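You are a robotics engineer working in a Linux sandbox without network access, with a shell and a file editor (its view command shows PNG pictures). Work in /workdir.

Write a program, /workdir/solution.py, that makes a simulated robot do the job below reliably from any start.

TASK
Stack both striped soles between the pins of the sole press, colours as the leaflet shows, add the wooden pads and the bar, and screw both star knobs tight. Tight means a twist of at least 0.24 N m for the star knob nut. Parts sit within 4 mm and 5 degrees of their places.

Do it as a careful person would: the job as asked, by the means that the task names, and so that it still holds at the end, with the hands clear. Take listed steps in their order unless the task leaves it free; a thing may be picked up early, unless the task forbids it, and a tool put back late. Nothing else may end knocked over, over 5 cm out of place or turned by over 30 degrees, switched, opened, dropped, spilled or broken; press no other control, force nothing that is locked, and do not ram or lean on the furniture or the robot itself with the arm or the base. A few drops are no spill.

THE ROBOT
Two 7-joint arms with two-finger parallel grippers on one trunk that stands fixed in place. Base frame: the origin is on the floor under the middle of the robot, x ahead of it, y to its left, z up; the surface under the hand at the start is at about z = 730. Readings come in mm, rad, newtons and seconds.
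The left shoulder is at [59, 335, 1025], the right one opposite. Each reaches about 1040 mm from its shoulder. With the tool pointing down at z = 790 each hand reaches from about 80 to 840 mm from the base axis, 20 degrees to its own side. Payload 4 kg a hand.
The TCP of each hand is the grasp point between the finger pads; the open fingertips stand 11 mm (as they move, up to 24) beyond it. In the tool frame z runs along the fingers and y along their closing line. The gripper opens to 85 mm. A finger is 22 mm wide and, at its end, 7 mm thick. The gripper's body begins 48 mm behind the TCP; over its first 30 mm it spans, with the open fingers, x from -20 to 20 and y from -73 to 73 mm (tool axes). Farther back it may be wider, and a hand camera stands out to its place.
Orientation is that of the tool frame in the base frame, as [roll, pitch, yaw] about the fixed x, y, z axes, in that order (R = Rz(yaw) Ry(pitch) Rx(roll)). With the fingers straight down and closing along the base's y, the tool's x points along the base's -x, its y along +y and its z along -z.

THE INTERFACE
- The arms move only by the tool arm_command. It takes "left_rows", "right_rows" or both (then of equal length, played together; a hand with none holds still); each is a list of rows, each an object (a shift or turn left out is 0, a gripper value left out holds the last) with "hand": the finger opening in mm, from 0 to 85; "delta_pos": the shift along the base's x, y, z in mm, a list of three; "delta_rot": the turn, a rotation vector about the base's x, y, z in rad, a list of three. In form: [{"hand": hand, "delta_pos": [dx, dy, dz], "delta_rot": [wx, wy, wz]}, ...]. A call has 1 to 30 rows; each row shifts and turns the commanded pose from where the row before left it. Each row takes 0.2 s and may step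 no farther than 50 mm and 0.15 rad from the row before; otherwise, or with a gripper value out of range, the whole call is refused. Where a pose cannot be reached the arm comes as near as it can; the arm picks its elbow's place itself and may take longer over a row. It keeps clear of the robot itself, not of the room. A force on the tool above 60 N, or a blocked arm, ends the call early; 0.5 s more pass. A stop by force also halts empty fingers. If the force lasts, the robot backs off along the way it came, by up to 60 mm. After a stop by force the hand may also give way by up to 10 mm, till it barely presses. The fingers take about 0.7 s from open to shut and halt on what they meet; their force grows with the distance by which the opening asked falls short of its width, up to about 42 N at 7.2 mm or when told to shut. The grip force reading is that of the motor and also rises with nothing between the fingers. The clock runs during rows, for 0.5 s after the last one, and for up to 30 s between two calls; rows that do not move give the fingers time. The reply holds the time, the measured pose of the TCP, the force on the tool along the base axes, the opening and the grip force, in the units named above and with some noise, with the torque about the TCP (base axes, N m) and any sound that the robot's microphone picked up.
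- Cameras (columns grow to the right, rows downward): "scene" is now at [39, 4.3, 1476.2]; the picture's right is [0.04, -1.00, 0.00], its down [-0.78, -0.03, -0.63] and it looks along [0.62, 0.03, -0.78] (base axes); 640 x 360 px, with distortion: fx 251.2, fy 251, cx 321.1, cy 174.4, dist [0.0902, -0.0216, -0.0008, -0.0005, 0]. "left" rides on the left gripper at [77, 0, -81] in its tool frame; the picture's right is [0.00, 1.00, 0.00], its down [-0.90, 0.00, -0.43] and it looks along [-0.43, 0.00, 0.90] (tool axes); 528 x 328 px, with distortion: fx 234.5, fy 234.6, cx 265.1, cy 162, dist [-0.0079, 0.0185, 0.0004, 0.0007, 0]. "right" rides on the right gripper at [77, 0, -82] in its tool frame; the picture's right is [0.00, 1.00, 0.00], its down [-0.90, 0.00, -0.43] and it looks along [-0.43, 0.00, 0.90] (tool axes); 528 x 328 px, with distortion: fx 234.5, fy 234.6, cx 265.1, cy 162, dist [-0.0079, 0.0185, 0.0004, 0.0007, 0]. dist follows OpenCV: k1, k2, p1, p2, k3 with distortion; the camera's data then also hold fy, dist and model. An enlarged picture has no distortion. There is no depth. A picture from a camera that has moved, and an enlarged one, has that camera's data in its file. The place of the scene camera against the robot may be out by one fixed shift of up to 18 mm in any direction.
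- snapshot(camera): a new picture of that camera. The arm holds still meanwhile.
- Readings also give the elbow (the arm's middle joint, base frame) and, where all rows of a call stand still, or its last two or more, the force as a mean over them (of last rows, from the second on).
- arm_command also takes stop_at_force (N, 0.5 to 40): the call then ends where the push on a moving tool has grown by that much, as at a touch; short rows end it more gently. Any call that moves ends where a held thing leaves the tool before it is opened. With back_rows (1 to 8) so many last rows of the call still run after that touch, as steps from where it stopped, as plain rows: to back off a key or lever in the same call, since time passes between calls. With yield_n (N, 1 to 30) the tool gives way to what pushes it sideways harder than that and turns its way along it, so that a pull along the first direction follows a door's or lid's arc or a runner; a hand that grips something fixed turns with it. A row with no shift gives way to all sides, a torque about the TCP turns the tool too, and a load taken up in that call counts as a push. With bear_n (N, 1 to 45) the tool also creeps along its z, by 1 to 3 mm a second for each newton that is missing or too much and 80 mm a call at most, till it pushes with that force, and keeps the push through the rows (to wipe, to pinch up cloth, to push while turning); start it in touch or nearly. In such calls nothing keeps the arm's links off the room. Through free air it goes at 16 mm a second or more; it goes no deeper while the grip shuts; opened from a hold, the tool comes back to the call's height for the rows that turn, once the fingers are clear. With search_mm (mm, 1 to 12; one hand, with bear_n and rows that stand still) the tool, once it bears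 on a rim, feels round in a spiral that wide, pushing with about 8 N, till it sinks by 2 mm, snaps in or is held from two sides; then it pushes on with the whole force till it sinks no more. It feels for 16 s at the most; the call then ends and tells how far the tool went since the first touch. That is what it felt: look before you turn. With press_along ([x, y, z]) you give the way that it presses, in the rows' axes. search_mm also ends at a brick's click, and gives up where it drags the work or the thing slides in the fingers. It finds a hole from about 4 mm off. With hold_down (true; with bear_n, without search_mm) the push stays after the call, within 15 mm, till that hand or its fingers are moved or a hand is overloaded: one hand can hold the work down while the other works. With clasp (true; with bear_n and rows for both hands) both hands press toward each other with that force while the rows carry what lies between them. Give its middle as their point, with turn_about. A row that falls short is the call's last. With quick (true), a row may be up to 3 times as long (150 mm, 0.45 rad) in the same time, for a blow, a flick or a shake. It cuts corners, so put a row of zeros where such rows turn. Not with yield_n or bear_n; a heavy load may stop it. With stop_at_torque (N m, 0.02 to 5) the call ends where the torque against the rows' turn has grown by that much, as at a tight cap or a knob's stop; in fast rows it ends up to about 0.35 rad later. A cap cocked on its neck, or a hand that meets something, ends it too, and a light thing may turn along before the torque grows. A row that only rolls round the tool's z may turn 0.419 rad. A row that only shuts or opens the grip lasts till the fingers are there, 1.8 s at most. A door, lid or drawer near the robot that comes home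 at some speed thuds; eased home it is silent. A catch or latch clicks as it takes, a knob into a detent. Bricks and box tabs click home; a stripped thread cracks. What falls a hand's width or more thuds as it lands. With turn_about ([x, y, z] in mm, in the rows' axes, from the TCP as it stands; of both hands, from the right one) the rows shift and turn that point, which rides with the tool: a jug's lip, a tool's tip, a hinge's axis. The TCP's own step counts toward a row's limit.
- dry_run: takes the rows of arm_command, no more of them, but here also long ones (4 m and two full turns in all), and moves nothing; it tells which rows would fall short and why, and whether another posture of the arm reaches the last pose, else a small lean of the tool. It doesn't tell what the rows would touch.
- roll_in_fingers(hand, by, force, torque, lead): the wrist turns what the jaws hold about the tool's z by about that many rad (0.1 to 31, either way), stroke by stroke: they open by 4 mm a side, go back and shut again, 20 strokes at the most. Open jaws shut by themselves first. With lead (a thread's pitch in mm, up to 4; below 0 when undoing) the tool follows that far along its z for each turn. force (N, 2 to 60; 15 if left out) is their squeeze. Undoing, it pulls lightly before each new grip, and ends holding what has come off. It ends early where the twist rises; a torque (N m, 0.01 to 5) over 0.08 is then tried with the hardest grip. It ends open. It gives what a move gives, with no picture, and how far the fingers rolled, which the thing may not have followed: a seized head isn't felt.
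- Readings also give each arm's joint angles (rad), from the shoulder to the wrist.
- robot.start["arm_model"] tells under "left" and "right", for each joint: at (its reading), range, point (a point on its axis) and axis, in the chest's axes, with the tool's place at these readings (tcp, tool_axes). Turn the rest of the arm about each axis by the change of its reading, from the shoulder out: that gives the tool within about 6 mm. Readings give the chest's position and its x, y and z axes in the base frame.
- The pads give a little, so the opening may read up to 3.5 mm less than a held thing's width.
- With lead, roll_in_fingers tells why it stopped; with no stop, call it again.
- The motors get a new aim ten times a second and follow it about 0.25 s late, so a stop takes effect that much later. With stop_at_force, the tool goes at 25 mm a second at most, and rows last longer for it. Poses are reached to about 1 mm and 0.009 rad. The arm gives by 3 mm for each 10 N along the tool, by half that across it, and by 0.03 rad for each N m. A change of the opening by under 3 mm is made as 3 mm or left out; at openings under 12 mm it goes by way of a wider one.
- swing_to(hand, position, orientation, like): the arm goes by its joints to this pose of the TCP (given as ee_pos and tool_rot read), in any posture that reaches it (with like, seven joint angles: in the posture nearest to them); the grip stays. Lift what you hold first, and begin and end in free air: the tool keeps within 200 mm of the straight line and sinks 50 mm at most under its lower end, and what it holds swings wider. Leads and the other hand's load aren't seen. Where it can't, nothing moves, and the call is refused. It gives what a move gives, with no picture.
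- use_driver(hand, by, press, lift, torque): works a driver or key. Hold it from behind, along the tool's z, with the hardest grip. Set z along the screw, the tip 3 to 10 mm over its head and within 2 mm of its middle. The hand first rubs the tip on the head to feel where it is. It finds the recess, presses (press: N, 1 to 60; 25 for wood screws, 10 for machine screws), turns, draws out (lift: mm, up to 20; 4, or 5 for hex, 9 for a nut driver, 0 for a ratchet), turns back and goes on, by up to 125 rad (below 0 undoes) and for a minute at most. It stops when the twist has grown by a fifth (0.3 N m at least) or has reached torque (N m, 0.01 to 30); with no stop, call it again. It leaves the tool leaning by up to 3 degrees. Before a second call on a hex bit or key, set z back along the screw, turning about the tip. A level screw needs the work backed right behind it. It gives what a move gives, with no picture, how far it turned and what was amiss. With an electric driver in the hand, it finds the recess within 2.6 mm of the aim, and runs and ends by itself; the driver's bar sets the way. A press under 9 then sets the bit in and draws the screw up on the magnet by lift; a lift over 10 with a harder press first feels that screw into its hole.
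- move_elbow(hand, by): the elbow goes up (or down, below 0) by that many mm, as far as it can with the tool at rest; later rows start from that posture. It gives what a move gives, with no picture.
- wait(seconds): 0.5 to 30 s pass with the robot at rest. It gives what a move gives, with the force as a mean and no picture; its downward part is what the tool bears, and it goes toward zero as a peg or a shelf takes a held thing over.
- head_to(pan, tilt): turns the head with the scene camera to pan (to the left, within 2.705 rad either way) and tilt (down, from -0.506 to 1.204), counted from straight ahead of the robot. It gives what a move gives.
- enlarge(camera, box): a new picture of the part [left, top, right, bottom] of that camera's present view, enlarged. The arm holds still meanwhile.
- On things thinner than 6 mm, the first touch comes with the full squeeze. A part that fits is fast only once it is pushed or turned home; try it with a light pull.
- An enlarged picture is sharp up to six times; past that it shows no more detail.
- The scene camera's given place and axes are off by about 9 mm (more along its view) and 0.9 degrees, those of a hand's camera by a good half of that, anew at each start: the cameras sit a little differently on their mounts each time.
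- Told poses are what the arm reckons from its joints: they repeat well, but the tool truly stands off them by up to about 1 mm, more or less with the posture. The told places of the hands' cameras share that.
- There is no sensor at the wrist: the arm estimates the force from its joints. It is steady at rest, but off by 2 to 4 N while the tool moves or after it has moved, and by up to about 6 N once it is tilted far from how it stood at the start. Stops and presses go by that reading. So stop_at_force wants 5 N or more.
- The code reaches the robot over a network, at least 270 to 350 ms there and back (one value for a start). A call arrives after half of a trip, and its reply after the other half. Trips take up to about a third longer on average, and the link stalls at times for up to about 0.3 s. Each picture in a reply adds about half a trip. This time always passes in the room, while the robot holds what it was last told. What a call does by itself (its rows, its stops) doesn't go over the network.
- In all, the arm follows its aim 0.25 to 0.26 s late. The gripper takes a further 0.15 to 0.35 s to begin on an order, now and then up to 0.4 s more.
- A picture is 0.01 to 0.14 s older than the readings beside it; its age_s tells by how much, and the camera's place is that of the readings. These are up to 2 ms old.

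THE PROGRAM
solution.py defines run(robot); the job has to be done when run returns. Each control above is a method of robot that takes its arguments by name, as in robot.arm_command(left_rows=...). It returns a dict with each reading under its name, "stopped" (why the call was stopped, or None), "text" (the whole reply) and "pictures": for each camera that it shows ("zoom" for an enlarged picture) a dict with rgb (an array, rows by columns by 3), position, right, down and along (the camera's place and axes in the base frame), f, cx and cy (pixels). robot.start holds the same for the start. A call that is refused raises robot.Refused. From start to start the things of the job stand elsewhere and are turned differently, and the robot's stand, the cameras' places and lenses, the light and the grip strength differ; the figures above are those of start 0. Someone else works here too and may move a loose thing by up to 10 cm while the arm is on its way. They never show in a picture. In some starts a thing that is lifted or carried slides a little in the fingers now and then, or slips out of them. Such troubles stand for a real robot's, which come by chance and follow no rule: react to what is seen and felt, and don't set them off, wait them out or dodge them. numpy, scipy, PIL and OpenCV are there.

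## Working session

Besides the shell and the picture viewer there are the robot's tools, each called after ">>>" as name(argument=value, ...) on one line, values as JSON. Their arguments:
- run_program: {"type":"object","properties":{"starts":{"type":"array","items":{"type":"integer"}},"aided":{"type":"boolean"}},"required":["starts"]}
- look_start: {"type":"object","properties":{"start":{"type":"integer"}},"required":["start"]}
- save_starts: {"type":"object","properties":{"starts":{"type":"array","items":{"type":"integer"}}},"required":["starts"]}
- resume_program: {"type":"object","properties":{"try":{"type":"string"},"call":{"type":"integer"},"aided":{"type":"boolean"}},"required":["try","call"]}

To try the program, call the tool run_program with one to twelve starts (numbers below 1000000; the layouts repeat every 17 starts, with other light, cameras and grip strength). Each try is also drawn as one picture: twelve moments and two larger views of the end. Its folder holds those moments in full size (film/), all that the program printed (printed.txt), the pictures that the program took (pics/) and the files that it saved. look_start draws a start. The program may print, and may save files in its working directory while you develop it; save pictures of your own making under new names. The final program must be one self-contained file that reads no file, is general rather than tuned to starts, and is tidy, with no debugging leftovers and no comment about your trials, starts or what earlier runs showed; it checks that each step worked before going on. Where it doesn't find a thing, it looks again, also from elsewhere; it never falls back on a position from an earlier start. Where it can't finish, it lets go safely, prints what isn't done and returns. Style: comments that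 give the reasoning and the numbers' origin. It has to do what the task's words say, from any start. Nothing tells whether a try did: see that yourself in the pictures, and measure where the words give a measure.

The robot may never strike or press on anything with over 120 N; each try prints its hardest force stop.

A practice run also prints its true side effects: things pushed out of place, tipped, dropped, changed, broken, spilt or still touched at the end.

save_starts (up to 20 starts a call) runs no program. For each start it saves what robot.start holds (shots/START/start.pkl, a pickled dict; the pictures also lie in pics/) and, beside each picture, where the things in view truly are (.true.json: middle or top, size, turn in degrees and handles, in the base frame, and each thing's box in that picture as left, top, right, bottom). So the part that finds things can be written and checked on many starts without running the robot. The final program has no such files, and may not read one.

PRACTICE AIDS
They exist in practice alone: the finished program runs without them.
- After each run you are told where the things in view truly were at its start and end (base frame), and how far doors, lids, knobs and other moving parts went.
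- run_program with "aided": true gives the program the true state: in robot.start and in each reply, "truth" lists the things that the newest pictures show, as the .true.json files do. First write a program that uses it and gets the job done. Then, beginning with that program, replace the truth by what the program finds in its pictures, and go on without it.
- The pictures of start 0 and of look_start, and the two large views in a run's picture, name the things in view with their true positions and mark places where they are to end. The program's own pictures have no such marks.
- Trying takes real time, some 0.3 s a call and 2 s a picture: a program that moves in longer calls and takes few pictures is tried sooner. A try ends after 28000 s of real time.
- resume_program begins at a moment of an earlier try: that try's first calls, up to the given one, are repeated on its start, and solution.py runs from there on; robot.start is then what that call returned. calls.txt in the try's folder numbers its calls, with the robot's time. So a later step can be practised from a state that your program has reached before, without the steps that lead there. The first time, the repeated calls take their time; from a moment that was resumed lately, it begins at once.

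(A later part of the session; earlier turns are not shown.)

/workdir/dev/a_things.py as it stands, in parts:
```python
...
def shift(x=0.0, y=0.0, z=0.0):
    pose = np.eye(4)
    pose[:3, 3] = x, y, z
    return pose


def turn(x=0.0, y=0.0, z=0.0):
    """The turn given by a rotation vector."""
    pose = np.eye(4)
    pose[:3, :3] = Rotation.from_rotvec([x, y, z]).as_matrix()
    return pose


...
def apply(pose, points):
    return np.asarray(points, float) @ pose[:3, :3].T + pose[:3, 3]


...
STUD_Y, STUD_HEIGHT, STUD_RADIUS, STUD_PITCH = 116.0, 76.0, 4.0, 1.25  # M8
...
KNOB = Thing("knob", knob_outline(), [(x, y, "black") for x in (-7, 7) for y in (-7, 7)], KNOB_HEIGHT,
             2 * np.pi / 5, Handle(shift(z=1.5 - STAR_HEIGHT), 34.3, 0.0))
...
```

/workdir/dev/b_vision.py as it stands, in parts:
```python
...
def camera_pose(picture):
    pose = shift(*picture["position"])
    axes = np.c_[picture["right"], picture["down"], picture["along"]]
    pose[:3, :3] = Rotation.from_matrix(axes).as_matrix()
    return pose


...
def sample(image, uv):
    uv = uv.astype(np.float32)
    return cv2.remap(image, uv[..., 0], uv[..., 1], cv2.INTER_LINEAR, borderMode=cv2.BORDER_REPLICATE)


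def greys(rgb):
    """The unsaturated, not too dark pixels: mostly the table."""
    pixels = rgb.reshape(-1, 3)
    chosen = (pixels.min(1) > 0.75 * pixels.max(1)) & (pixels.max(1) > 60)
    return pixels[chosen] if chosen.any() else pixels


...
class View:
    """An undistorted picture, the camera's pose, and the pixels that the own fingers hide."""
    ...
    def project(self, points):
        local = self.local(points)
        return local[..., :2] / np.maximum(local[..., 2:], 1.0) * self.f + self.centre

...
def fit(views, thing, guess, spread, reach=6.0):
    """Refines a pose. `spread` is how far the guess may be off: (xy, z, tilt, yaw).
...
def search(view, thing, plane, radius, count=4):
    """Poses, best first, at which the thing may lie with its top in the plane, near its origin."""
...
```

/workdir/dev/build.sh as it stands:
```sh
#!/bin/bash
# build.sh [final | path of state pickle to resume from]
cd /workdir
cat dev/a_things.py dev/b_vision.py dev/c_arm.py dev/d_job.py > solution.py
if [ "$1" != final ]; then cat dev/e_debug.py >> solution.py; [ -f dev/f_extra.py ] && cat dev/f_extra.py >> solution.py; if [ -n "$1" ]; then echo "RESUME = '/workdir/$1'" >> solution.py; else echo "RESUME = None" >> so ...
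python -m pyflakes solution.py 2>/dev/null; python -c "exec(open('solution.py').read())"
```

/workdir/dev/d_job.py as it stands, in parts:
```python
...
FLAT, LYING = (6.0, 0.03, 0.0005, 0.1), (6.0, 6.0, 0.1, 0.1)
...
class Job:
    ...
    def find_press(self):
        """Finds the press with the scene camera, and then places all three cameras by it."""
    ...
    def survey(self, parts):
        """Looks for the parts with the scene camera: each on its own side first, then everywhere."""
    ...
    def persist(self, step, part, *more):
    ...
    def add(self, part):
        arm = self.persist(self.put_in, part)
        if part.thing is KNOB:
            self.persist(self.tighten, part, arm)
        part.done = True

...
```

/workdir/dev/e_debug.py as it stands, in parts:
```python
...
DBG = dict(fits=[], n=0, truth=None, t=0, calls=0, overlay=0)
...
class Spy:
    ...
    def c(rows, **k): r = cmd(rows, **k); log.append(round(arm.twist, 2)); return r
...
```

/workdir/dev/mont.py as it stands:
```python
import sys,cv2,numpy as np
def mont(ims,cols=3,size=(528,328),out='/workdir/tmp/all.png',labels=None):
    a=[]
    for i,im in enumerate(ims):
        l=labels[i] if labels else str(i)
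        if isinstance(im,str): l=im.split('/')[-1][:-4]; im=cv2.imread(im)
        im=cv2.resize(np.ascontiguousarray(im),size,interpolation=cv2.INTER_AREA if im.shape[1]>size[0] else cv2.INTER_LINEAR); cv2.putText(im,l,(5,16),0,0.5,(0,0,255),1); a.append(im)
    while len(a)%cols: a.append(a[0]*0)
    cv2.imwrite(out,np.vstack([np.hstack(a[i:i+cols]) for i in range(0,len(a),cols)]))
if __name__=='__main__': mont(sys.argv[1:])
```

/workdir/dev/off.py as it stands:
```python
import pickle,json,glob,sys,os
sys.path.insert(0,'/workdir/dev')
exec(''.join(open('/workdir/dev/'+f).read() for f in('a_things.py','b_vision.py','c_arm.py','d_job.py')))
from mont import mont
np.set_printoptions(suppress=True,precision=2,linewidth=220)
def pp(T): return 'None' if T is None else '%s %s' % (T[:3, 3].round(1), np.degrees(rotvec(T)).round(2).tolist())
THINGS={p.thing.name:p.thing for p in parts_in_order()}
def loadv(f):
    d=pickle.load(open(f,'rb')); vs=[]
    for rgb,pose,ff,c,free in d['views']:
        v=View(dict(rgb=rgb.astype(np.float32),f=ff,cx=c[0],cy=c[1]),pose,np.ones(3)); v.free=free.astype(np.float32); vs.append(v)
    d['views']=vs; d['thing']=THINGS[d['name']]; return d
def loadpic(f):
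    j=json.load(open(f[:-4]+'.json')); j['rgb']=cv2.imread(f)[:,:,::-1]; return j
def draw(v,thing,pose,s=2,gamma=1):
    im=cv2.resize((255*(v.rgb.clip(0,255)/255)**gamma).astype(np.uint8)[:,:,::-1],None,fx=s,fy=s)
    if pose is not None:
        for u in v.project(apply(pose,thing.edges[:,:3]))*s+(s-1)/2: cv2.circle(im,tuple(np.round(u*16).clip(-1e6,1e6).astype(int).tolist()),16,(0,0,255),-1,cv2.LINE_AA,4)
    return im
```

View /workdir/tmp/all.png

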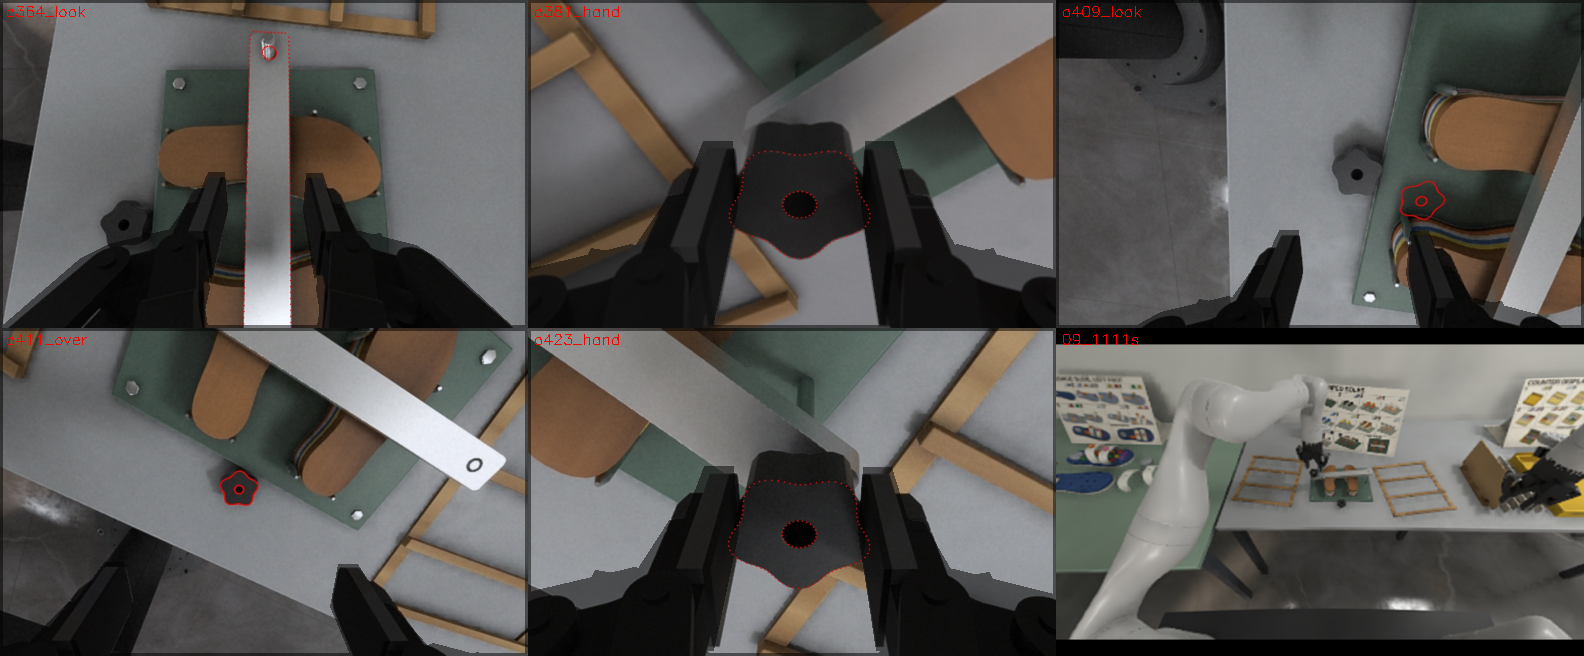

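```bash
cd /workdir && cut -c1-250 runs/015_start12/printed.txt | sed -n 33,100p; sed -n 56,96p runs/015_start12/calls.txt | tr '\n' ';'
```

```text
GRIP left black layer left hold [-25.2   3.2  19.3] [-0.0, 0.0, 3.78] roll [0. 0. 0.] cpu 0.0 [-0.148, 0.192, 0.412, 1.85, -0.084, 1.119, 0.194]
      free [701.1 179.5 748.5] [1.87, -1.38, -2.18] 0.82
  [38 t106] look left black layer sup 0.81 n3 [701.4 179.4 748.3] [0.0, -0.0, -2.35] err [-0.6 -0.6  0.3] true yaw 88.0 tilt 180  | seat [103.1 252.    0.2]
      free [701.3 179.2 748.2] [-0.12, -0.17, -2.27] 0.87
  [40 t109] look left black layer sup 0.87 n3 [701.4 179.2 748.3] [-0.0, -0.01, -2.27] err [-0.6 -0.8  0.3] true yaw 88.0 tilt 180  | seat [103.1 251.8   0.2]
  [46 t122] hand left black layer sup 0.97 n2 [598.9 -74.5 835.7] [-2.49, 5.65, 0.04] err [-0.4 -0.7  0.7] true yaw 90.0 tilt 173 | hold [-27.5   3.1  22.2] [2.09, -5.58, 3.93] gap 33.3 | seat [ 0.  -1.7 87.3]
  [49 t128] hand left black layer sup 0.92 n2 [598.8 -72.8 794.6] [0.04, 0.97, -0.01] err [-1.3 -0.8 -0.4] true yaw 90.0 tilt 178 | hold [-28.1   3.   22.9] [2.19, -6.57, 4.1] gap 33.7 | seat [-0.   0.  46.3]
  [51 t133] hand left black layer sup 0.82 n2 [598.9 -73.1 749.6] [2.06, -0.71, 0.21] err [-1.1 -0.9  0.6] true yaw 90.0 tilt 178 | hold [-27.5   4.   22.5] [0.25, -5.78, 3.98] gap 33.7 | seat [ 0.1 -0.2  1.2]
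      free [599.4 -72.9 747.4] [-2.03, 0.43, 0.05] 0.97
  [55 t139] look left black layer sup 0.96 n3 [599.3 -73.1 748.3] [-0.0, -0.0, 0.05]   | seat [ 0.6 -0.2  0. ]
== right black layer at call 55 t 139
GRIP right black layer right hold [-25.2  -3.2  19.3] [-0.0, 0.0, -3.78] roll [ 0.  0. -0.] cpu 0.0 [-0.691, 0.206, -0.237, 1.827, 0.051, 1.117, 0.042]
      free [ 526.4 -449.7  746.8] [-1.16, 0.95, -0.97] 0.88
  [59 t147] look right black layer sup 0.84 n3 [ 526.3 -449.8  748.8] [-0.0, -0.0, -0.99]   | seat [ -73.3 -282.    -0.2]
      free [ 526.8 -449.6  748.1] [-0.43, 0.13, -0.91] 0.88
  [61 t150] look right black layer sup 0.88 n3 [ 526.9 -449.6  748.8] [-0.0, -0.01, -0.9]   | seat [ -72.7 -281.8   -0.2]
   STOP call 64 arm_command stopped in row 3 (right hand): the held thing left the tool; the commanded pose is now the measured one
The right black layer: it does not come along.
GRIP right black layer right hold [-25.2  -3.2  19.3] [-0.0, 0.0, -3.78] roll [ 0.  0. -0.] cpu 0.0 [-0.445, 0.579, -0.255, 1.735, 0.183, 0.848, 0.023]
      free [ 526.9 -450.6  746.5] [0.74, 1.18, -0.96] 0.93
  [69 t163] look right black layer sup 0.90 n3 [ 526.9 -450.6  748.8] [-0.0, -0.0, -1.0]   | seat [ -72.7 -282.7   -0.2]
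      free [ 526.9 -450.4  748.1] [-0.16, 0.1, -0.98] 0.86
  [71 t165] look right black layer sup 0.86 n3 [ 527.  -450.4  748.8] [-0.0, -0.01, -0.97]   | seat [ -72.6 -282.5   -0.2]
  [77 t179] hand right black layer sup 1.00 n2 [ 599.7 -167.9  840.8] [1.61, -0.73, -0.25]  | hold [-25.   -2.4  20. ] [-1.8, 0.71, -3.69] gap 32.9 | seat [-0.2  0.  92. ]
  [79 t183] hand right black layer sup 0.93 n2 [ 599.6 -168.1  795.5] [-1.4, 0.73, 0.19]  | hold [-25.3  -3.1  20.3] [-0.29, 0.25, -3.62] gap 32.9 | seat [-0.3 -0.2 46.7]
  [81 t188] hand right black layer sup 0.73 n32 [ 598.9 -167.9  753.3] [1.18, -4.21, -0.16]  | hold [-22.5  -2.3  17.8] [-1.5, 4.26, -3.76] gap 32.9 | seat [-1.1  0.1  4.5]
The right black layer: it does not go down.
GRIP right black layer right hold [-25.2  -3.2  19.3] [-0.0, 0.0, -3.78] roll [ 0.  0. -0.] cpu 0.0 [-0.449, 0.581, -0.262, 1.731, 0.192, 0.853, 0.023]
      free [ 527.2 -450.8  746.6] [0.87, 1.19, -0.54] 0.90
  [89 t210] look right black layer sup 0.89 n3 [ 527.2 -450.8  748.8] [-0.0, -0.0, -0.55]   | seat [ -72.4 -282.9   -0.2]
      free [ 527.2 -450.5  748.2] [-0.03, 0.05, -0.53] 0.91
  [91 t213] look right black layer sup 0.90 n3 [ 527.3 -450.5  748.8] [-0.0, -0.01, -0.51]   | seat [ -72.3 -282.7   -0.2]
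   STOP call 93 arm_command stopped in row 1 (right hand): the force on the tool passed its limit at 60 N (the readings are from after the stop); the commanded pose is now the measured one
The right black layer: the fingers do not hold it.
GRIP right black layer right hold [-25.2  -3.2  19.3] [-0.0, 0.0, -3.78] roll [ 0.  0. -0.] cpu 0.0 [-0.461, 0.581, -0.265, 1.733, 0.176, 0.846, 0.052]
      free [ 528.2 -440.7  746.3] [0.94, 1.17, -1.09] 0.92
  [98 t225] look right black layer sup 0.85 n3 [ 528.2 -440.8  748.8] [-0.0, -0.0, -1.18]   | seat [ -71.4 -272.9   -0.2]
GRIP right black layer right hold [-25.2  -3.2  19.3] [-0.0, 0.0, -3.78] roll [ 0.  0. -0.] cpu 0.0 [-0.445, 0.581, -0.253, 1.731, 0.187, 0.85, 0.037]
      free [ 528.1 -440.9  747.1] [0.06, 0.58, -1.15] 0.91
  [100 t226] look right black layer sup 0.91 n3 [ 528.1 -441.   748.8] [-0.0, -0.0, -1.19]   | seat [ -71.5 -273.1   -0.2]
      free [ 528.1 -440.8  747.8] [0.0, 0.29, -1.12] 0.88
  [102 t229] look right black layer sup 0.88 n3 [ 528.1 -440.8  748.8] [-0.0, -0.01, -1.12]   | seat [ -71.5 -273.    -0.2]
  [108 t243] hand right black layer sup 0.98 n2 [ 600.1 -169.4  841.8] [2.31, -0.89, -0.31]  | hold [-25.2  -2.1  19.9] [-2.35, 0.75, -3.53] gap 32.9 | seat [ 0.1 -1.5 93. ]
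  [110 t247] hand right black layer sup 0.92 n2 [ 600.5 -167.7  795.1] [-1.25, 0.35, 0.07]  | hold [-25.6  -2.8  20.1] [-0.85, 0.17, -3.46] gap 32.9 | seat [ 0.6  0.2 46.3]
  [112 t252] hand right black layer FAILED sup 0.72 n31 [ 598.4 -167.7  752.9] [1.8, -3.68, 0.39]   | seat [-1.6  0.2  4.1]
The right black layer: it cannot be made out in the fingers.
GRIP right black layer right hold [-25.2  -3.2  19.3] [-0.0, 0.0, -3.78] roll [ 0.  0. -0.] cpu 0.0 [-0.41, 0.576, -0.239, 1.74, 0.176, 0.845, 0.0]
      free [ 528.1 -440.5  746.9] [0.77, 0.75, -1.24] 0.91
  [120 t274] look right black layer sup 0.89 n3 [ 528.2 -440.5  748.8] [-0.0, -0.0, -1.24]   | seat [ -71.4 -272.6   -0.2]
      free [ 528.1 -440.3  748.1] [0.21, 0.3, -1.17] 0.87
  [122 t277] look right black layer sup 0.87 n3 [ 528.  -440.3  748.8] [-0.0, -0.0, -1.2]   | seat [ -71.5 -272.5   -0.2]
   STOP call 125 arm_command stopped in row 3 (right hand): the held thing left the tool; the commanded pose is now the measured one
The right black layer: it does not come along.
GRIP right black layer right hold [-25.2  -3.2  19.3] [-0.0, 0.0, -3.78] roll [ 0.  0. -0.] cpu 0.0 [-0.41, 0.576, -0.234, 1.737, 0.164, 0.845, 0.021]
      free [ 528.8 -439.8  746.6] [0.73, 1.03, -1.26] 0.90
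  [130 t290] look right black layer sup 0.89 n3 [ 528.8 -439.8  748.8] [-0.0, -0.0, -1.29]   | seat [ -70.8 -271.9   -0.2]
      free [ 529.1 -439.5  747.7] [-0.53, 0.38, -1.3] 0.88
  [132 t293] look right black layer sup 0.88 n3 [ 529.1 -439.5  748.8] [-0.0, -0.01, -1.27]   | seat [ -70.5 -271.6   -0.2]
  [138 t307] hand right black layer sup 0.97 n2 [ 600.6 -167.5  841.6] [-0.61, -0.91, 0.95]  | hold [-25.   -3.4  19.8] [0.65, 0.74, -4.76] gap 32.9 | seat [ 0.6  0.5 92.8]
  [140 t311] hand right black layer sup 0.93 n2 [ 600.1 -168.4  796.1] [-0.48, 0.48, -0.28]  | hold [-25.1  -3.6  20. ] [1.05, 0.41, -4.53] gap 32.9 | seat [ 0.1 -0.4 47.3]
  [142 t316] hand right black layer FAILED sup 0.67 n31 [ 598.7 -168.2  753.3] [1.01, -4.31, -0.44]   | seat [-1.2 -0.3  4.5]
The right black layer: it cannot be made out in the fingers.
GRIP right black layer right hold [-25.2  -3.2  19.3] [-0.0, 0.0, -3.78] roll [ 0.  0. -0.] cpu 0.0 [-0.4, 0.579, -0.229, 1.728, 0.169, 0.857, 0.007]
      free [ 529.7 -439.6  746.4] [-0.1, 0.91, -1.43] 0.92
  [150 t338] look right black layer sup 0.90 n3 [ 529.7 -439.7  748.8] [-0.0, -0.0, -1.46]   | seat [ -69.9 -271.8   -0.2]
      free [ 530.1 -439.6  747.7] [0.09, 0.34, -1.41] 0.88
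  [152 t341] look right black layer sup 0.84 n3 [ 530.2 -439.5  748.8] [-0.0, -0.01, -1.4]   | seat [ -69.4 -271.7   -0.2]
The right black layer: the fingers do not hold it.
56 140.4 s arm_command;57 144.9 s arm_command;58 147.1 s arm_command;59 147.5 s enlarge;60 149.8 s arm_command;61 150.1 s enlarge;62 153.1 s arm_command;63 154.7 s arm_command;64 155.9 s arm_command;65 157.2 s arm_command;66 159.5 s arm_command;67 161.5 s arm_command;68 162.6 s arm_command;69 162.9 s enlarge;70 165.3 s arm_command;71 165.7 s enlarge;72 168.6 s arm_command;73 170.8 s arm_command;74 173.1 s arm_command;75 175.4 s arm_command;76 179.0 s arm_command;77 179.4 s enlarge;78 182.7 s arm_command;79 183.1 s enlarge;80 187.7 s arm_command;81 188.1 s enlarge;82 193.8 s arm_command;83 197.4 s arm_command;84 203.3 s arm_command;85 204.8 s arm_command;86 207.0 s arm_command;87 209.1 s arm_command;88 210.2 s arm_command;89 210.6 s enlarge;90 212.9 s arm_command;91 213.4 s enlarge;92 216.3 s arm_command;93 217.8 s arm_command;94 219.5 s arm_command;95 221.7 s arm_command;96 223.7 s arm_command;
```

```bash
cd /workdir && cat > tmp/t409.py <<'E'
exec(open('/workdir/dev/off.py').read())
d=loadv('runs/015_start1/v409.pkl'); v=d['views'][0]
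g=greys(v.smooth).max(1); print('table',v.table,np.percentile(g,[10,25,50,75,90]))
p=shift(538.5,-70.5,752)@turn(z=np.radians(27.8))
uv=v.project(apply(p,[(x,y,0) for x,y,_ in KNOB.spots])); print(sample(v.smooth,uv[:,None])[:,0])
print(fit([v],KNOB,p,LYING))
E
python tmp/t409.py; python dev/mont.py runs/015_start12/o0{57,59,61,69,71,77,79,81}*.jpg runs/015_start12/o0{9}*.jpg 2>&1 | tail -1; ls runs/015_start12/o*
```

```text
table 95.03566 [ 72.31  79.79  95.04 140.31 149.65]
[[73.33 73.88 75.7 ]
 [64.73 65.24 67.58]
 [70.53 72.72 72.98]
 [64.77 65.35 67.6 ]]
Fit(pose=array([[  0.89,  -0.46,   0.03, 538.94],
       [  0.46,   0.89,   0.02, -71.15],
       [ -0.03,  -0.01,   1.  , 749.41],
       [  0.  ,   0.  ,   0.  ,   1.  ]]), support=np.float64(0.0))
AttributeError: 'NoneType' object has no attribute 'shape'
runs/015_start12/o038_look.jpg
runs/015_start12/o040_look.jpg
runs/015_start12/o046_hand.jpg
runs/015_start12/o049_hand.jpg
runs/015_start12/o051_hand.jpg
runs/015_start12/o055_look.jpg
runs/015_start12/o059_look.jpg
runs/015_start12/o061_look.jpg
runs/015_start12/o069_look.jpg
runs/015_start12/o071_look.jpg
runs/015_start12/o077_hand.jpg
runs/015_start12/o079_hand.jpg
runs/015_start12/o081_hand.jpg
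runs/015_start12/o089_look.jpg
runs/015_start12/o091_look.jpg
runs/015_start12/o098_look.jpg
runs/015_start12/o100_look.jpg
runs/015_start12/o102_look.jpg
runs/015_start12/o108_hand.jpg
runs/015_start12/o110_hand.jpg
runs/015_start12/o112_hand.jpg
runs/015_start12/o120_look.jpg
runs/015_start12/o122_look.jpg
runs/015_start12/o130_look.jpg
runs/015_start12/o132_look.jpg
runs/015_start12/o138_hand.jpg
runs/015_start12/o140_hand.jpg
runs/015_start12/o142_hand.jpg
runs/015_start12/o150_look.jpg
runs/015_start12/o152_look.jpg
runs/015_start12/o159_look.jpg
runs/015_start12/o161_look.jpg
```

```bash
cd /workdir && python dev/mont.py runs/015_start12/o{059,061,089,091,098,102}_look.jpg runs/015_start5/o059_look.jpg runs/015_start14/o059_look.jpg runs/015_start1/o059_look.jpg; ls runs/015_start5/o* runs/015_start14/o* | tr '\n' ' '
```

```text
runs/015_start14/o037_look.jpg runs/015_start14/o039_look.jpg runs/015_start14/o045_hand.jpg runs/015_start14/o047_hand.jpg runs/015_start14/o049_hand.jpg runs/015_start14/o051_hand.jpg runs/015_start14/o055_look.jpg runs/015_start14/o059_look.jpg runs/015_start14/o061_look.jpg runs/015_start14/o068_look.jpg runs/015_start14/o070_look.jpg runs/015_start14/o076_hand.jpg runs/015_start14/o078_hand.jpg runs/015_start14/o080_hand.jpg runs/015_start14/o088_look.jpg runs/015_start14/o090_look.jpg runs/015_start14/o097_look.jpg runs/015_start14/o099_look.jpg runs/015_start14/o106_look.jpg runs/015_start14/o108_look.jpg runs/015_start14/o115_look.jpg runs/015_start14/o117_look.jpg runs/015_start14/o124_look.jpg runs/015_start14/o126_look.jpg runs/015_start14/o133_look.jpg runs/015_start14/o135_look.jpg runs/015_start5/o039_look.jpg runs/015_start5/o041_look.jpg runs/015_start5/o047_hand.jpg runs/015_start5/o049_hand.jpg runs/015_start5/o051_hand.jpg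 runs/015_start5/o053_hand.jpg runs/015_start5/o057_look.jpg runs/015_start5/o061_look.jpg runs/015_start5/o063_look.jpg runs/015_start5/o069_hand.jpg runs/015_start5/o072_hand.jpg runs/015_start5/o074_hand.jpg runs/015_start5/o076_hand.jpg runs/015_start5/o082_over.jpg runs/015_start5/o084_look.jpg runs/015_start5/o087_look.jpg runs/015_start5/o089_look.jpg runs/015_start5/o095_hand.jpg runs/015_start5/o097_hand.jpg runs/015_start5/o099_hand.jpg runs/015_start5/o101_hand.jpg runs/015_start5/o105_look.jpg runs/015_start5/o109_look.jpg runs/015_start5/o111_look.jpg runs/015_start5/o118_look.jpg runs/015_start5/o120_look.jpg runs/015_start5/o126_hand.jpg runs/015_start5/o128_hand.jpg runs/015_start5/o130_hand.jpg runs/015_start5/o134_look.jpg runs/015_start5/o138_look.jpg runs/015_start5/o140_look.jpg runs/015_start5/o146_hand.jpg runs/015_start5/o149_hand.jpg runs/015_start5/o151_hand.jpg runs/015_start5/o155_look.jpg runs/015_start5/o159_look.jpg runs/015_start5/o161_look.jpg runs/015_start5/o168_look.jpg runs/015_start5/o170_look.jpg runs/015_start5/o177_look.jpg runs/015_start5/o179_look.jpg runs/015_start5/o186_look.jpg runs/015_start5/o188_look.jpg runs/015_start5/o195_look.jpg runs/015_start5/o197_look.jpg runs/015_start5/o204_look.jpg runs/015_start5/o206_look.jpg runs/015_start5/o213_look.jpg runs/015_start5/o215_look.jpg runs/015_start5/o222_look.jpg runs/015_start5/o224_look.jpg [ WARN:0@0.024] global loadsave.cpp:275 findDecoder imread_('runs/015_start5/o059_look.jpg'): can't open/read file: check file path/integrity
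Traceback (most recent call last):
  File "/workdir/dev/mont.py", line 10, in <module>
    if __name__=='__main__': mont(sys.argv[1:])
                             ~~~~^^^^^^^^^^^^^^
  File "/workdir/dev/mont.py", line 7, in mont
    im=cv2.resize(np.ascontiguousarray(im),size,interpolation=cv2.INTER_AREA if im.shape[1]>size[0] else cv2.INTER_LINEAR); cv2.putText(im,l,(5,16),0,0.5,(0,0,255),1); a.append(im)
                                                                                ^^^^^^^^
AttributeError: 'NoneType' object has no attribute 'shape'
```

View /workdir/tmp/all.png

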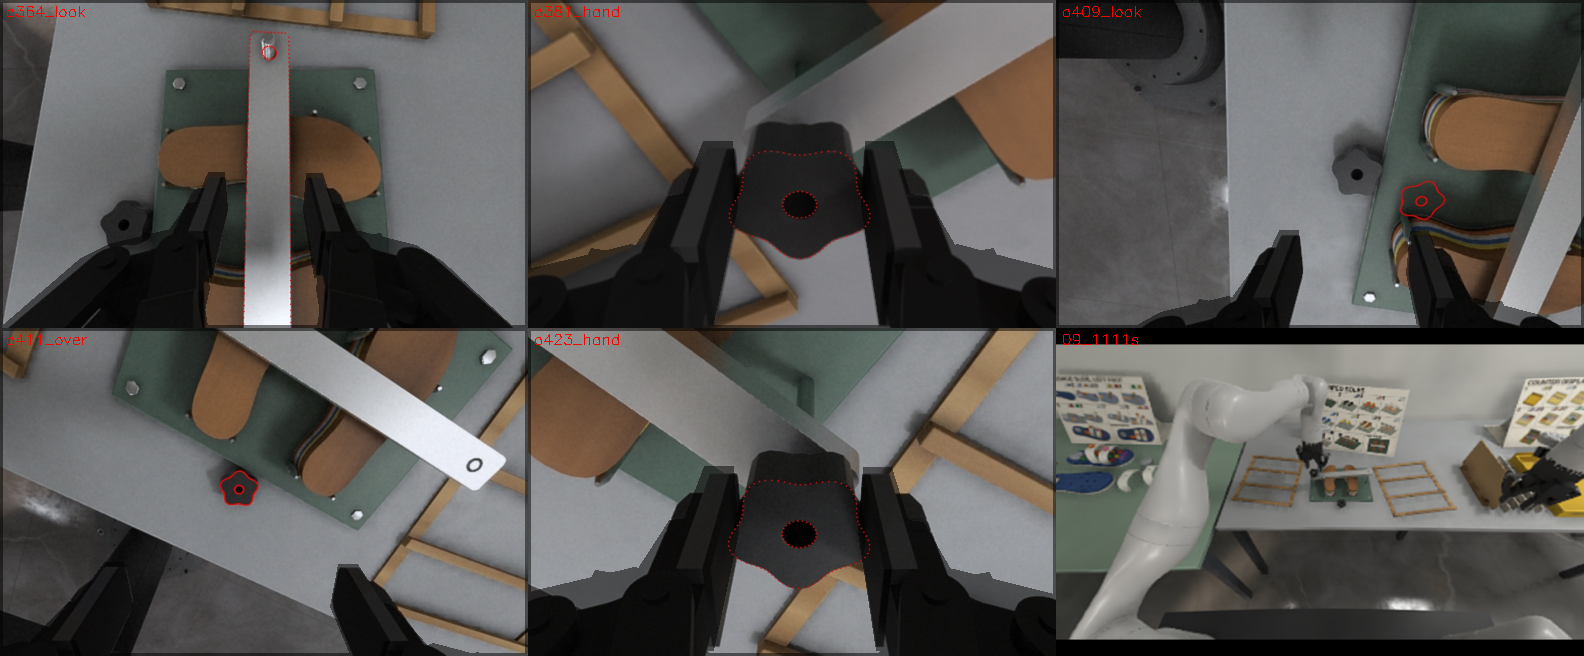

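```bash
cd /workdir && python dev/mont.py runs/015_start12/o{059,061,089,091,098,102}_look.jpg runs/015_start5/o161_look.jpg runs/015_start14/o061_look.jpg runs/015_start1/o059_look.jpg
```

```text
(no output)
```

View /workdir/tmp/all.png

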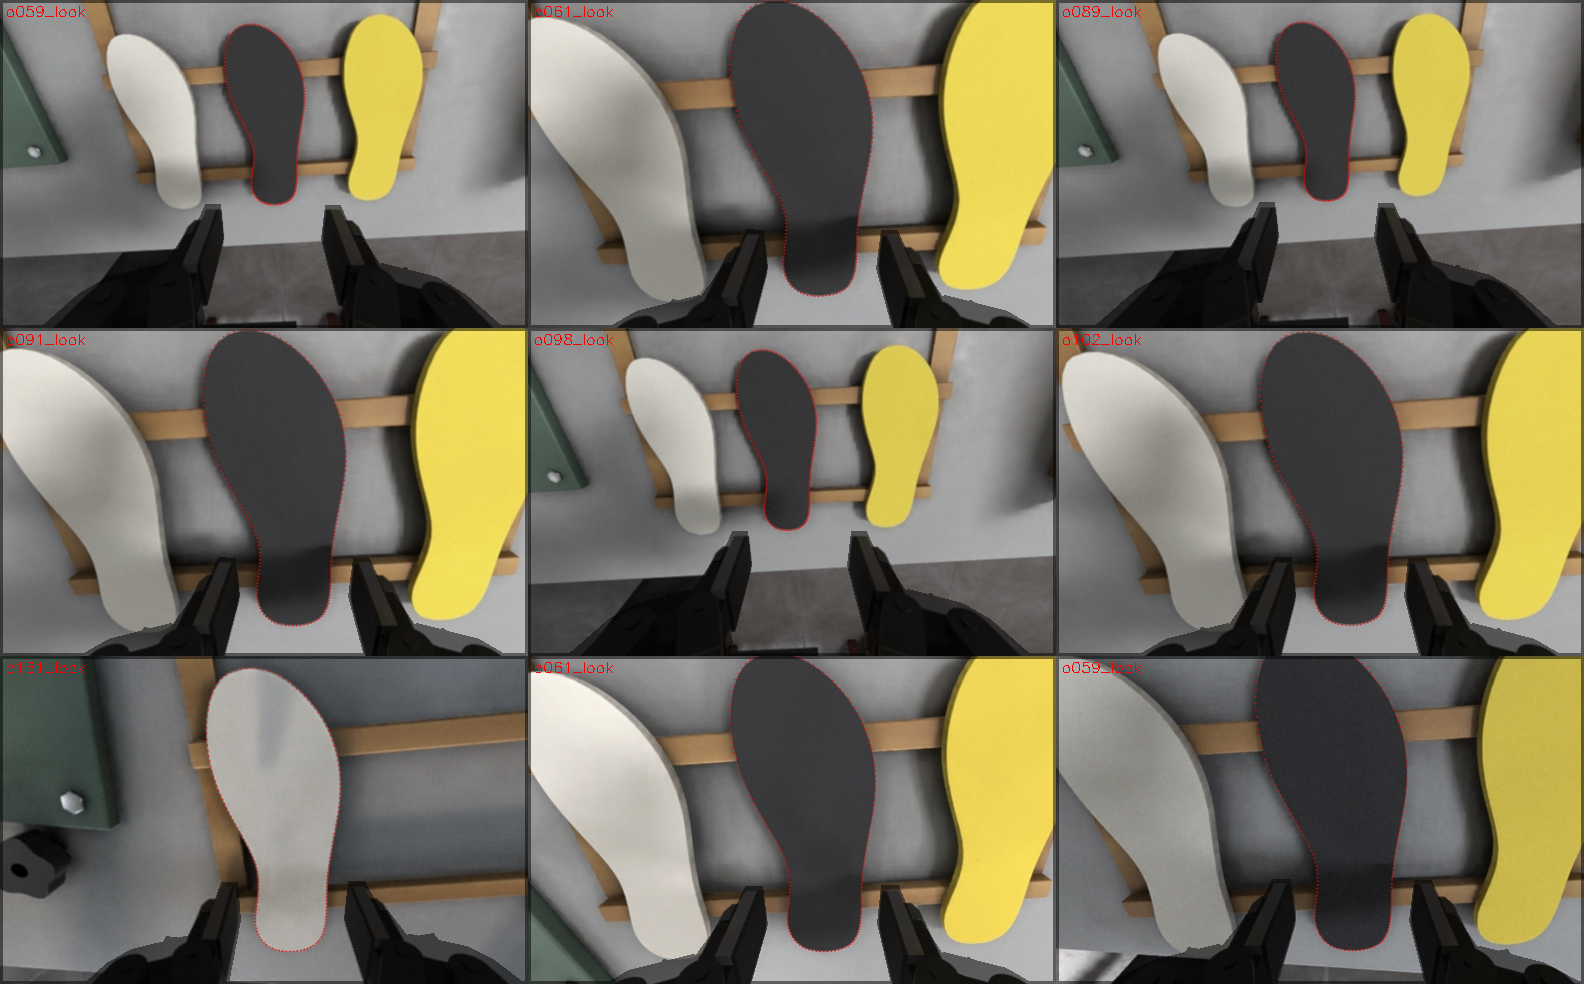

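```bash
cd /workdir && cat > tmp/slat.py <<'E'
exec(open('/workdir/dev/off.py').read())
import re
ims=[]
for run in ['015_start12','015_start1','015_start5','015_start14']:
    L=[l for l in open(f'runs/{run}/printed.txt') if re.search(r'\] look (left|right) \w+ (layer|pad)? ?sup',l) or re.search(r'\] look (left|right) pad sup',l)]
    # zoom pics in order of call
    calls=[l.split() for l in open(f'runs/{run}/calls.txt')]
    zs=sorted(glob.glob(f'runs/{run}/pics/*_zoom.png'))
    en=[int(c[0]) for c in calls if c[-1]=='enlarge']
    print(run,len(zs),len(en))
    m=dict(zip(en,zs))
    seen=set()
    for l in L:
        call=int(re.search(r'\[(\d+) t',l).group(1)); name=re.search(r'look (.*) sup',l).group(1)
        a=re.search(r'n\d+ \[([^\]]*)\] \[([^\]]*)\]',l); pos=np.array(a.group(1).split(),float); rv=np.radians(np.array(a.group(2).split(','),float))
        if name in seen: continue
        seen.add(name)
        pic=loadpic(m[call]); v=View(pic,camera_pose(pic),np.ones(3))
        f=fit([v],THINGS[name],shift(*pos)@turn(*rv),LYING,reach=10)
        if f.support<0.7: continue
        h=THINGS[name].height
        xs=np.arange(90,-90,-.5); ys=np.arange(60,-60,-.5)
        g=apply(f.pose,np.stack(np.meshgrid(xs,ys,[-h],indexing='ij'),-1)[:,:,0])
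        im=sample(v.rgb,v.project(g)).clip(0,255).astype(np.uint8)[:,:,::-1].copy()
        for x in (-36.2,-14.2): cv2.line(im,(0,int((90-x)*2)),(240,int((90-x)*2)),(0,0,255),1)
        for x in (-50,0,50): cv2.line(im,(0,int((90-x)*2)),(20,int((90-x)*2)),(255,0,0),1)
        ims.append(im)
print(len(ims))
mont(ims[:21],cols=7,size=(240,360))
E
python tmp/slat.py
```

```text
015_start12 49 49
015_start1 161 161
015_start5 69 69
015_start14 43 43
22
```

View /workdir/tmp/all.png

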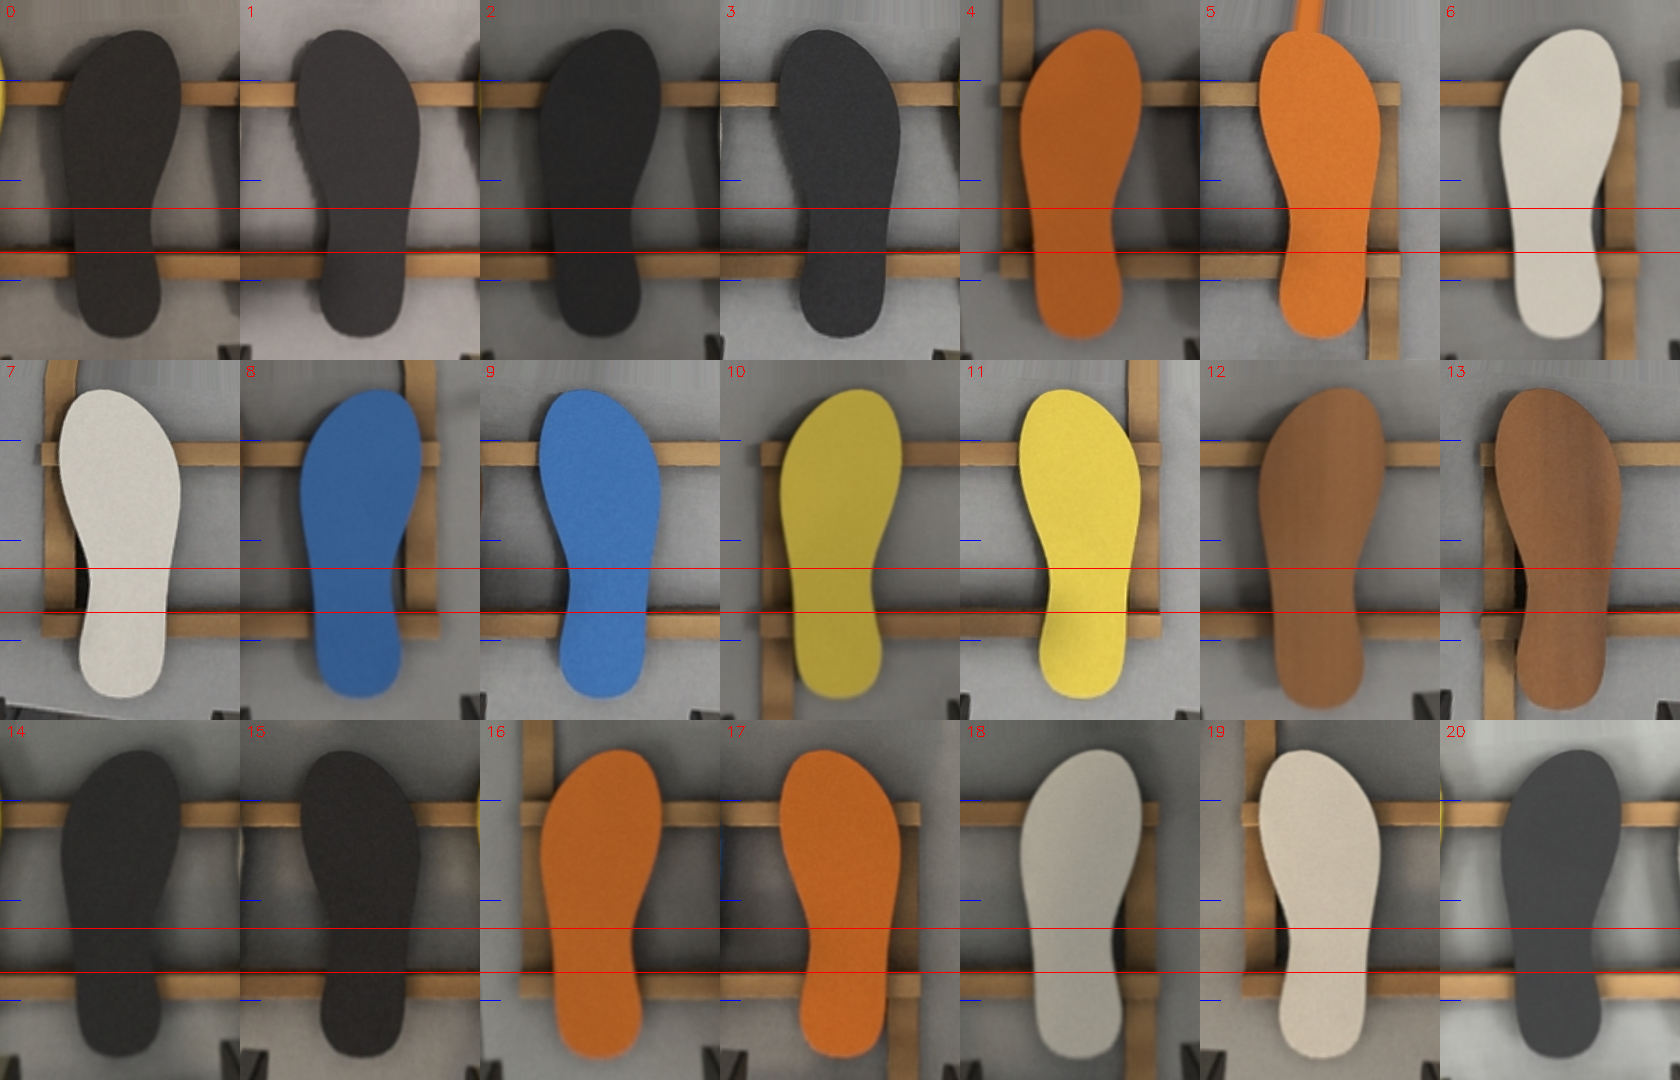

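```bash
cd /workdir
cat > dev/f_extra.py <<'E'

def tr(job, tag):
    job.robot.snapshot(camera='scene')
    print('   TRUTH', tag, [(t['name'][:9], t['centre'], t.get('yaw'), t.get('tilt')) for t in DBG['truth'] if 'knob' in t['name'] or 'bar' in t['name']])
def do(self):
    self.find_press(); self.survey(self.parts)
    for part in self.parts[-2:-1]:
        arm = self.persist(self.put_in, part); tr(self, 'set')
        for k in range(8):
            r = arm.reading = self.robot.roll_in_fingers(hand=arm.name, by=9.4, lead=STUD_PITCH, torque=0.4); tr(self, k)
            print('   force', r[arm.name + '_force'], r[arm.name + '_ft_torque'])
            if r['stopped']: break
        print(r['text'][-600:])
Job.do = do
E
dev/build.sh runs/015_start1/s035.pkl
```

```text
(no output)
```

>>> resume_program(try="015_start1", call=35, aided=true)

```text
start 1: the program ran to its end; ended at 342 s after 26 calls; force stops 0; side effects: none; picture: runs/016_start1/film.png
truly, at the start (base frame, mm): black sole layer middle [772.0, 235.0, 745.0], turned 82.0 degrees; orange sole layer middle [605.0, 346.0, 745.0], turned 82.0 degrees; white sole layer middle [760.0, 148.0, 745.0], turned 82.0 degrees; blue sole layer middle [582.0, 172.0, 745.0], turned 82.0 degrees; yellow sole layer middle [784.0, 322.0, 745.0], turned 82.0 degrees; pressure pad middle [594.0, 259.0, 749.0], turned 82.0 degrees; black sole layer middle [546.0, -394.0, 745.0], turned -81.0 degrees; orange sole layer middle [737.0, -455.0, 745.0], turned -81.0 degrees; white sole layer middle [533.0, -307.0, 745.0], turned -81.0 degrees; blue sole layer middle [724.0, -368.0, 745.0], turned -81.0 degrees; yellow sole layer middle [559.0, -481.0, 745.0], turned -81.0 degrees; pressure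 pad middle [711.0, -280.0, 749.0], turned -81.0 degrees; press bar middle [781.0, -55.0, 737.0], turned -98.0 degrees; star knob nut middle [537.0, -70.0, 740.0], turned 99.0 degrees; star knob nut middle [475.0, -178.0, 740.0], turned 154.0 degrees
truly, at the end (base frame, mm): black sole layer middle [772.0, 235.0, 745.0], turned 82.0 degrees; orange sole layer middle [605.0, 346.0, 745.0], turned 82.0 degrees; white sole layer middle [760.0, 148.0, 745.0], turned 82.0 degrees; blue sole layer middle [582.0, 172.0, 745.0], turned 82.0 degrees; yellow sole layer middle [784.0, 322.0, 745.0], turned 82.0 degrees; pressure pad middle [594.0, 259.0, 749.0], turned 82.0 degrees; black sole layer middle [546.0, -394.0, 745.0], turned -81.0 degrees; orange sole layer middle [737.0, -455.0, 745.0], turned -81.0 degrees; white sole layer middle [533.0, -307.0, 745.0], turned -81.0 degrees; blue sole layer middle [724.0, -368.0, 745.0], turned -81.0 degrees; yellow sole layer middle [559.0, -481.0, 745.0], turned -81.0 degrees; pressure pad middle [711.0, -280.0, 749.0], turned -81.0 degrees; press bar middle [781.0, -55.0, 737.0], turned -98.0 degrees; star knob nut middle [537.0, -70.0, 740.0], turned 99.0 degrees; star knob nut middle [650.0, 46.0, 811.0], turned 147.0 degrees; slatted rest middle [683.0, 247.0, 736.0], turned -98.0 degrees
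None, 't': 229.6, 'fingers rolled': 9.407, 'strokes': 5} [649.2, 46.1, 838.6] 0.091
   EXTRA call 55 {'taken': ''}
   TRUTH 1 [('press bar', [781.0, -55.0, 737.0], -98.0, 0), ('star knob', [537.0, -70.0, 740.0], 99.0, 0), ('star knob', [650.0, 46.0, 814.0], 148.0, 0)]
   force [0.9, -0.3, -0.9] [0.05, 0.09, -0.13]
   ROLL {'hand': 'left', 'by': 9.4, 'lead': 1.25, 'torque': 0.4} {'stopped': None, 't': 278.9, 'fingers rolled': 9.407, 'strokes': 5} [649.3, 45.5, 837.0] 0.077
   EXTRA call 57 {'taken': ''}
   TRUTH 2 [('press bar', [781.0, -55.0, 737.0], -98.0, 0), ('star knob', [537.0, -70.0, 740.0], 99.0, 0), ('star knob', [650.0, 46.0, 812.0], -31.0, 0)]
   force [0.1, -0.3, -0.9] [0.0, -0.1, 0.05]
   ROLL {'hand': 'left', 'by': 9.4, 'lead': 1.25, 'torque': 0.4} {'stopped': None, 't': 328.4, 'fingers rolled': 9.407, 'strokes': 5} [650.4, 45.0, 836.4] 0.052
   EXTRA call 59 {'taken': ''}
   TRUTH 3 [('press bar', [781.0, -55.0, 737.0], -98.0, 0), ('star knob', [537.0, -70.0, 740.0], 99.0, 0), ('star knob', [650.0, 46.0, 811.0], 152.0, 0)]
   force [-0.2, -1.3, -1.7] [0.34, -0.21, -0.02]
   STOP call 60 roll_in_fingers the twist at the wrist rose to the torque asked for
   ROLL {'hand': 'left', 'by': 9.4, 'lead': 1.25, 'torque': 0.4} {'stopped': 'the twist at the wrist rose to the torque asked for', 't': 341.8, 'fingers rolled': 0.035, 'strokes': 2} [650.3, 44.4, 836.6] 0.241
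   EXTRA call 61 {'taken': ''}
   TRUTH 4 [('press bar', [781.0, -55.0, 737.0], -98.0, 0), ('star knob', [537.0, -70.0, 740.0], 99.0, 0), ('star knob', [650.0, 46.0, 811.0], 147.0, 0)]
   force [0.5, -0.4, -0.4] [0.1, 0.01, -0.14]
241]
left_elbow: [385.9, 180.0, 1244.0]
right_ee_pos: [379.6, -498.9, 990.6]
right_tool_rot: [-3.14, 0.002, -0.401]
right_force: [-0.2, -1.6, -0.3]
right_mean force: [-0.25, -1.68, -0.4]
right_ft_torque: [0.32, 0.17, 0.08]
right_finger_gap: 85.3
right_finger_force: 0.0
right_joint angles: [-1.152, 0.29, -0.836, 1.813, 0.232, 1.143, -0.162]
right_elbow: [99.9, -439.0, 1429.0]
chest position: [-0.1, 0.1, 1025.1]
chest axes: [[1.0, 0.0, 0.0], [0.0, 1.0, 0.0], [0.0, 0.0, 1.0]]
head pan, tilt: [0.0, 0.899]
fingers rolled: 0.035
strokes: 2
stopped: the twist at the wrist rose to the torque asked for
Not done: left black layer, right black layer, left orange layer, right orange layer, left white layer, right white layer, left blue layer, right blue layer, left yellow layer, right yellow layer, left pad, right pad, bar, knob, knob

END calls 61 t 341.8 cpu 1.061676007
```

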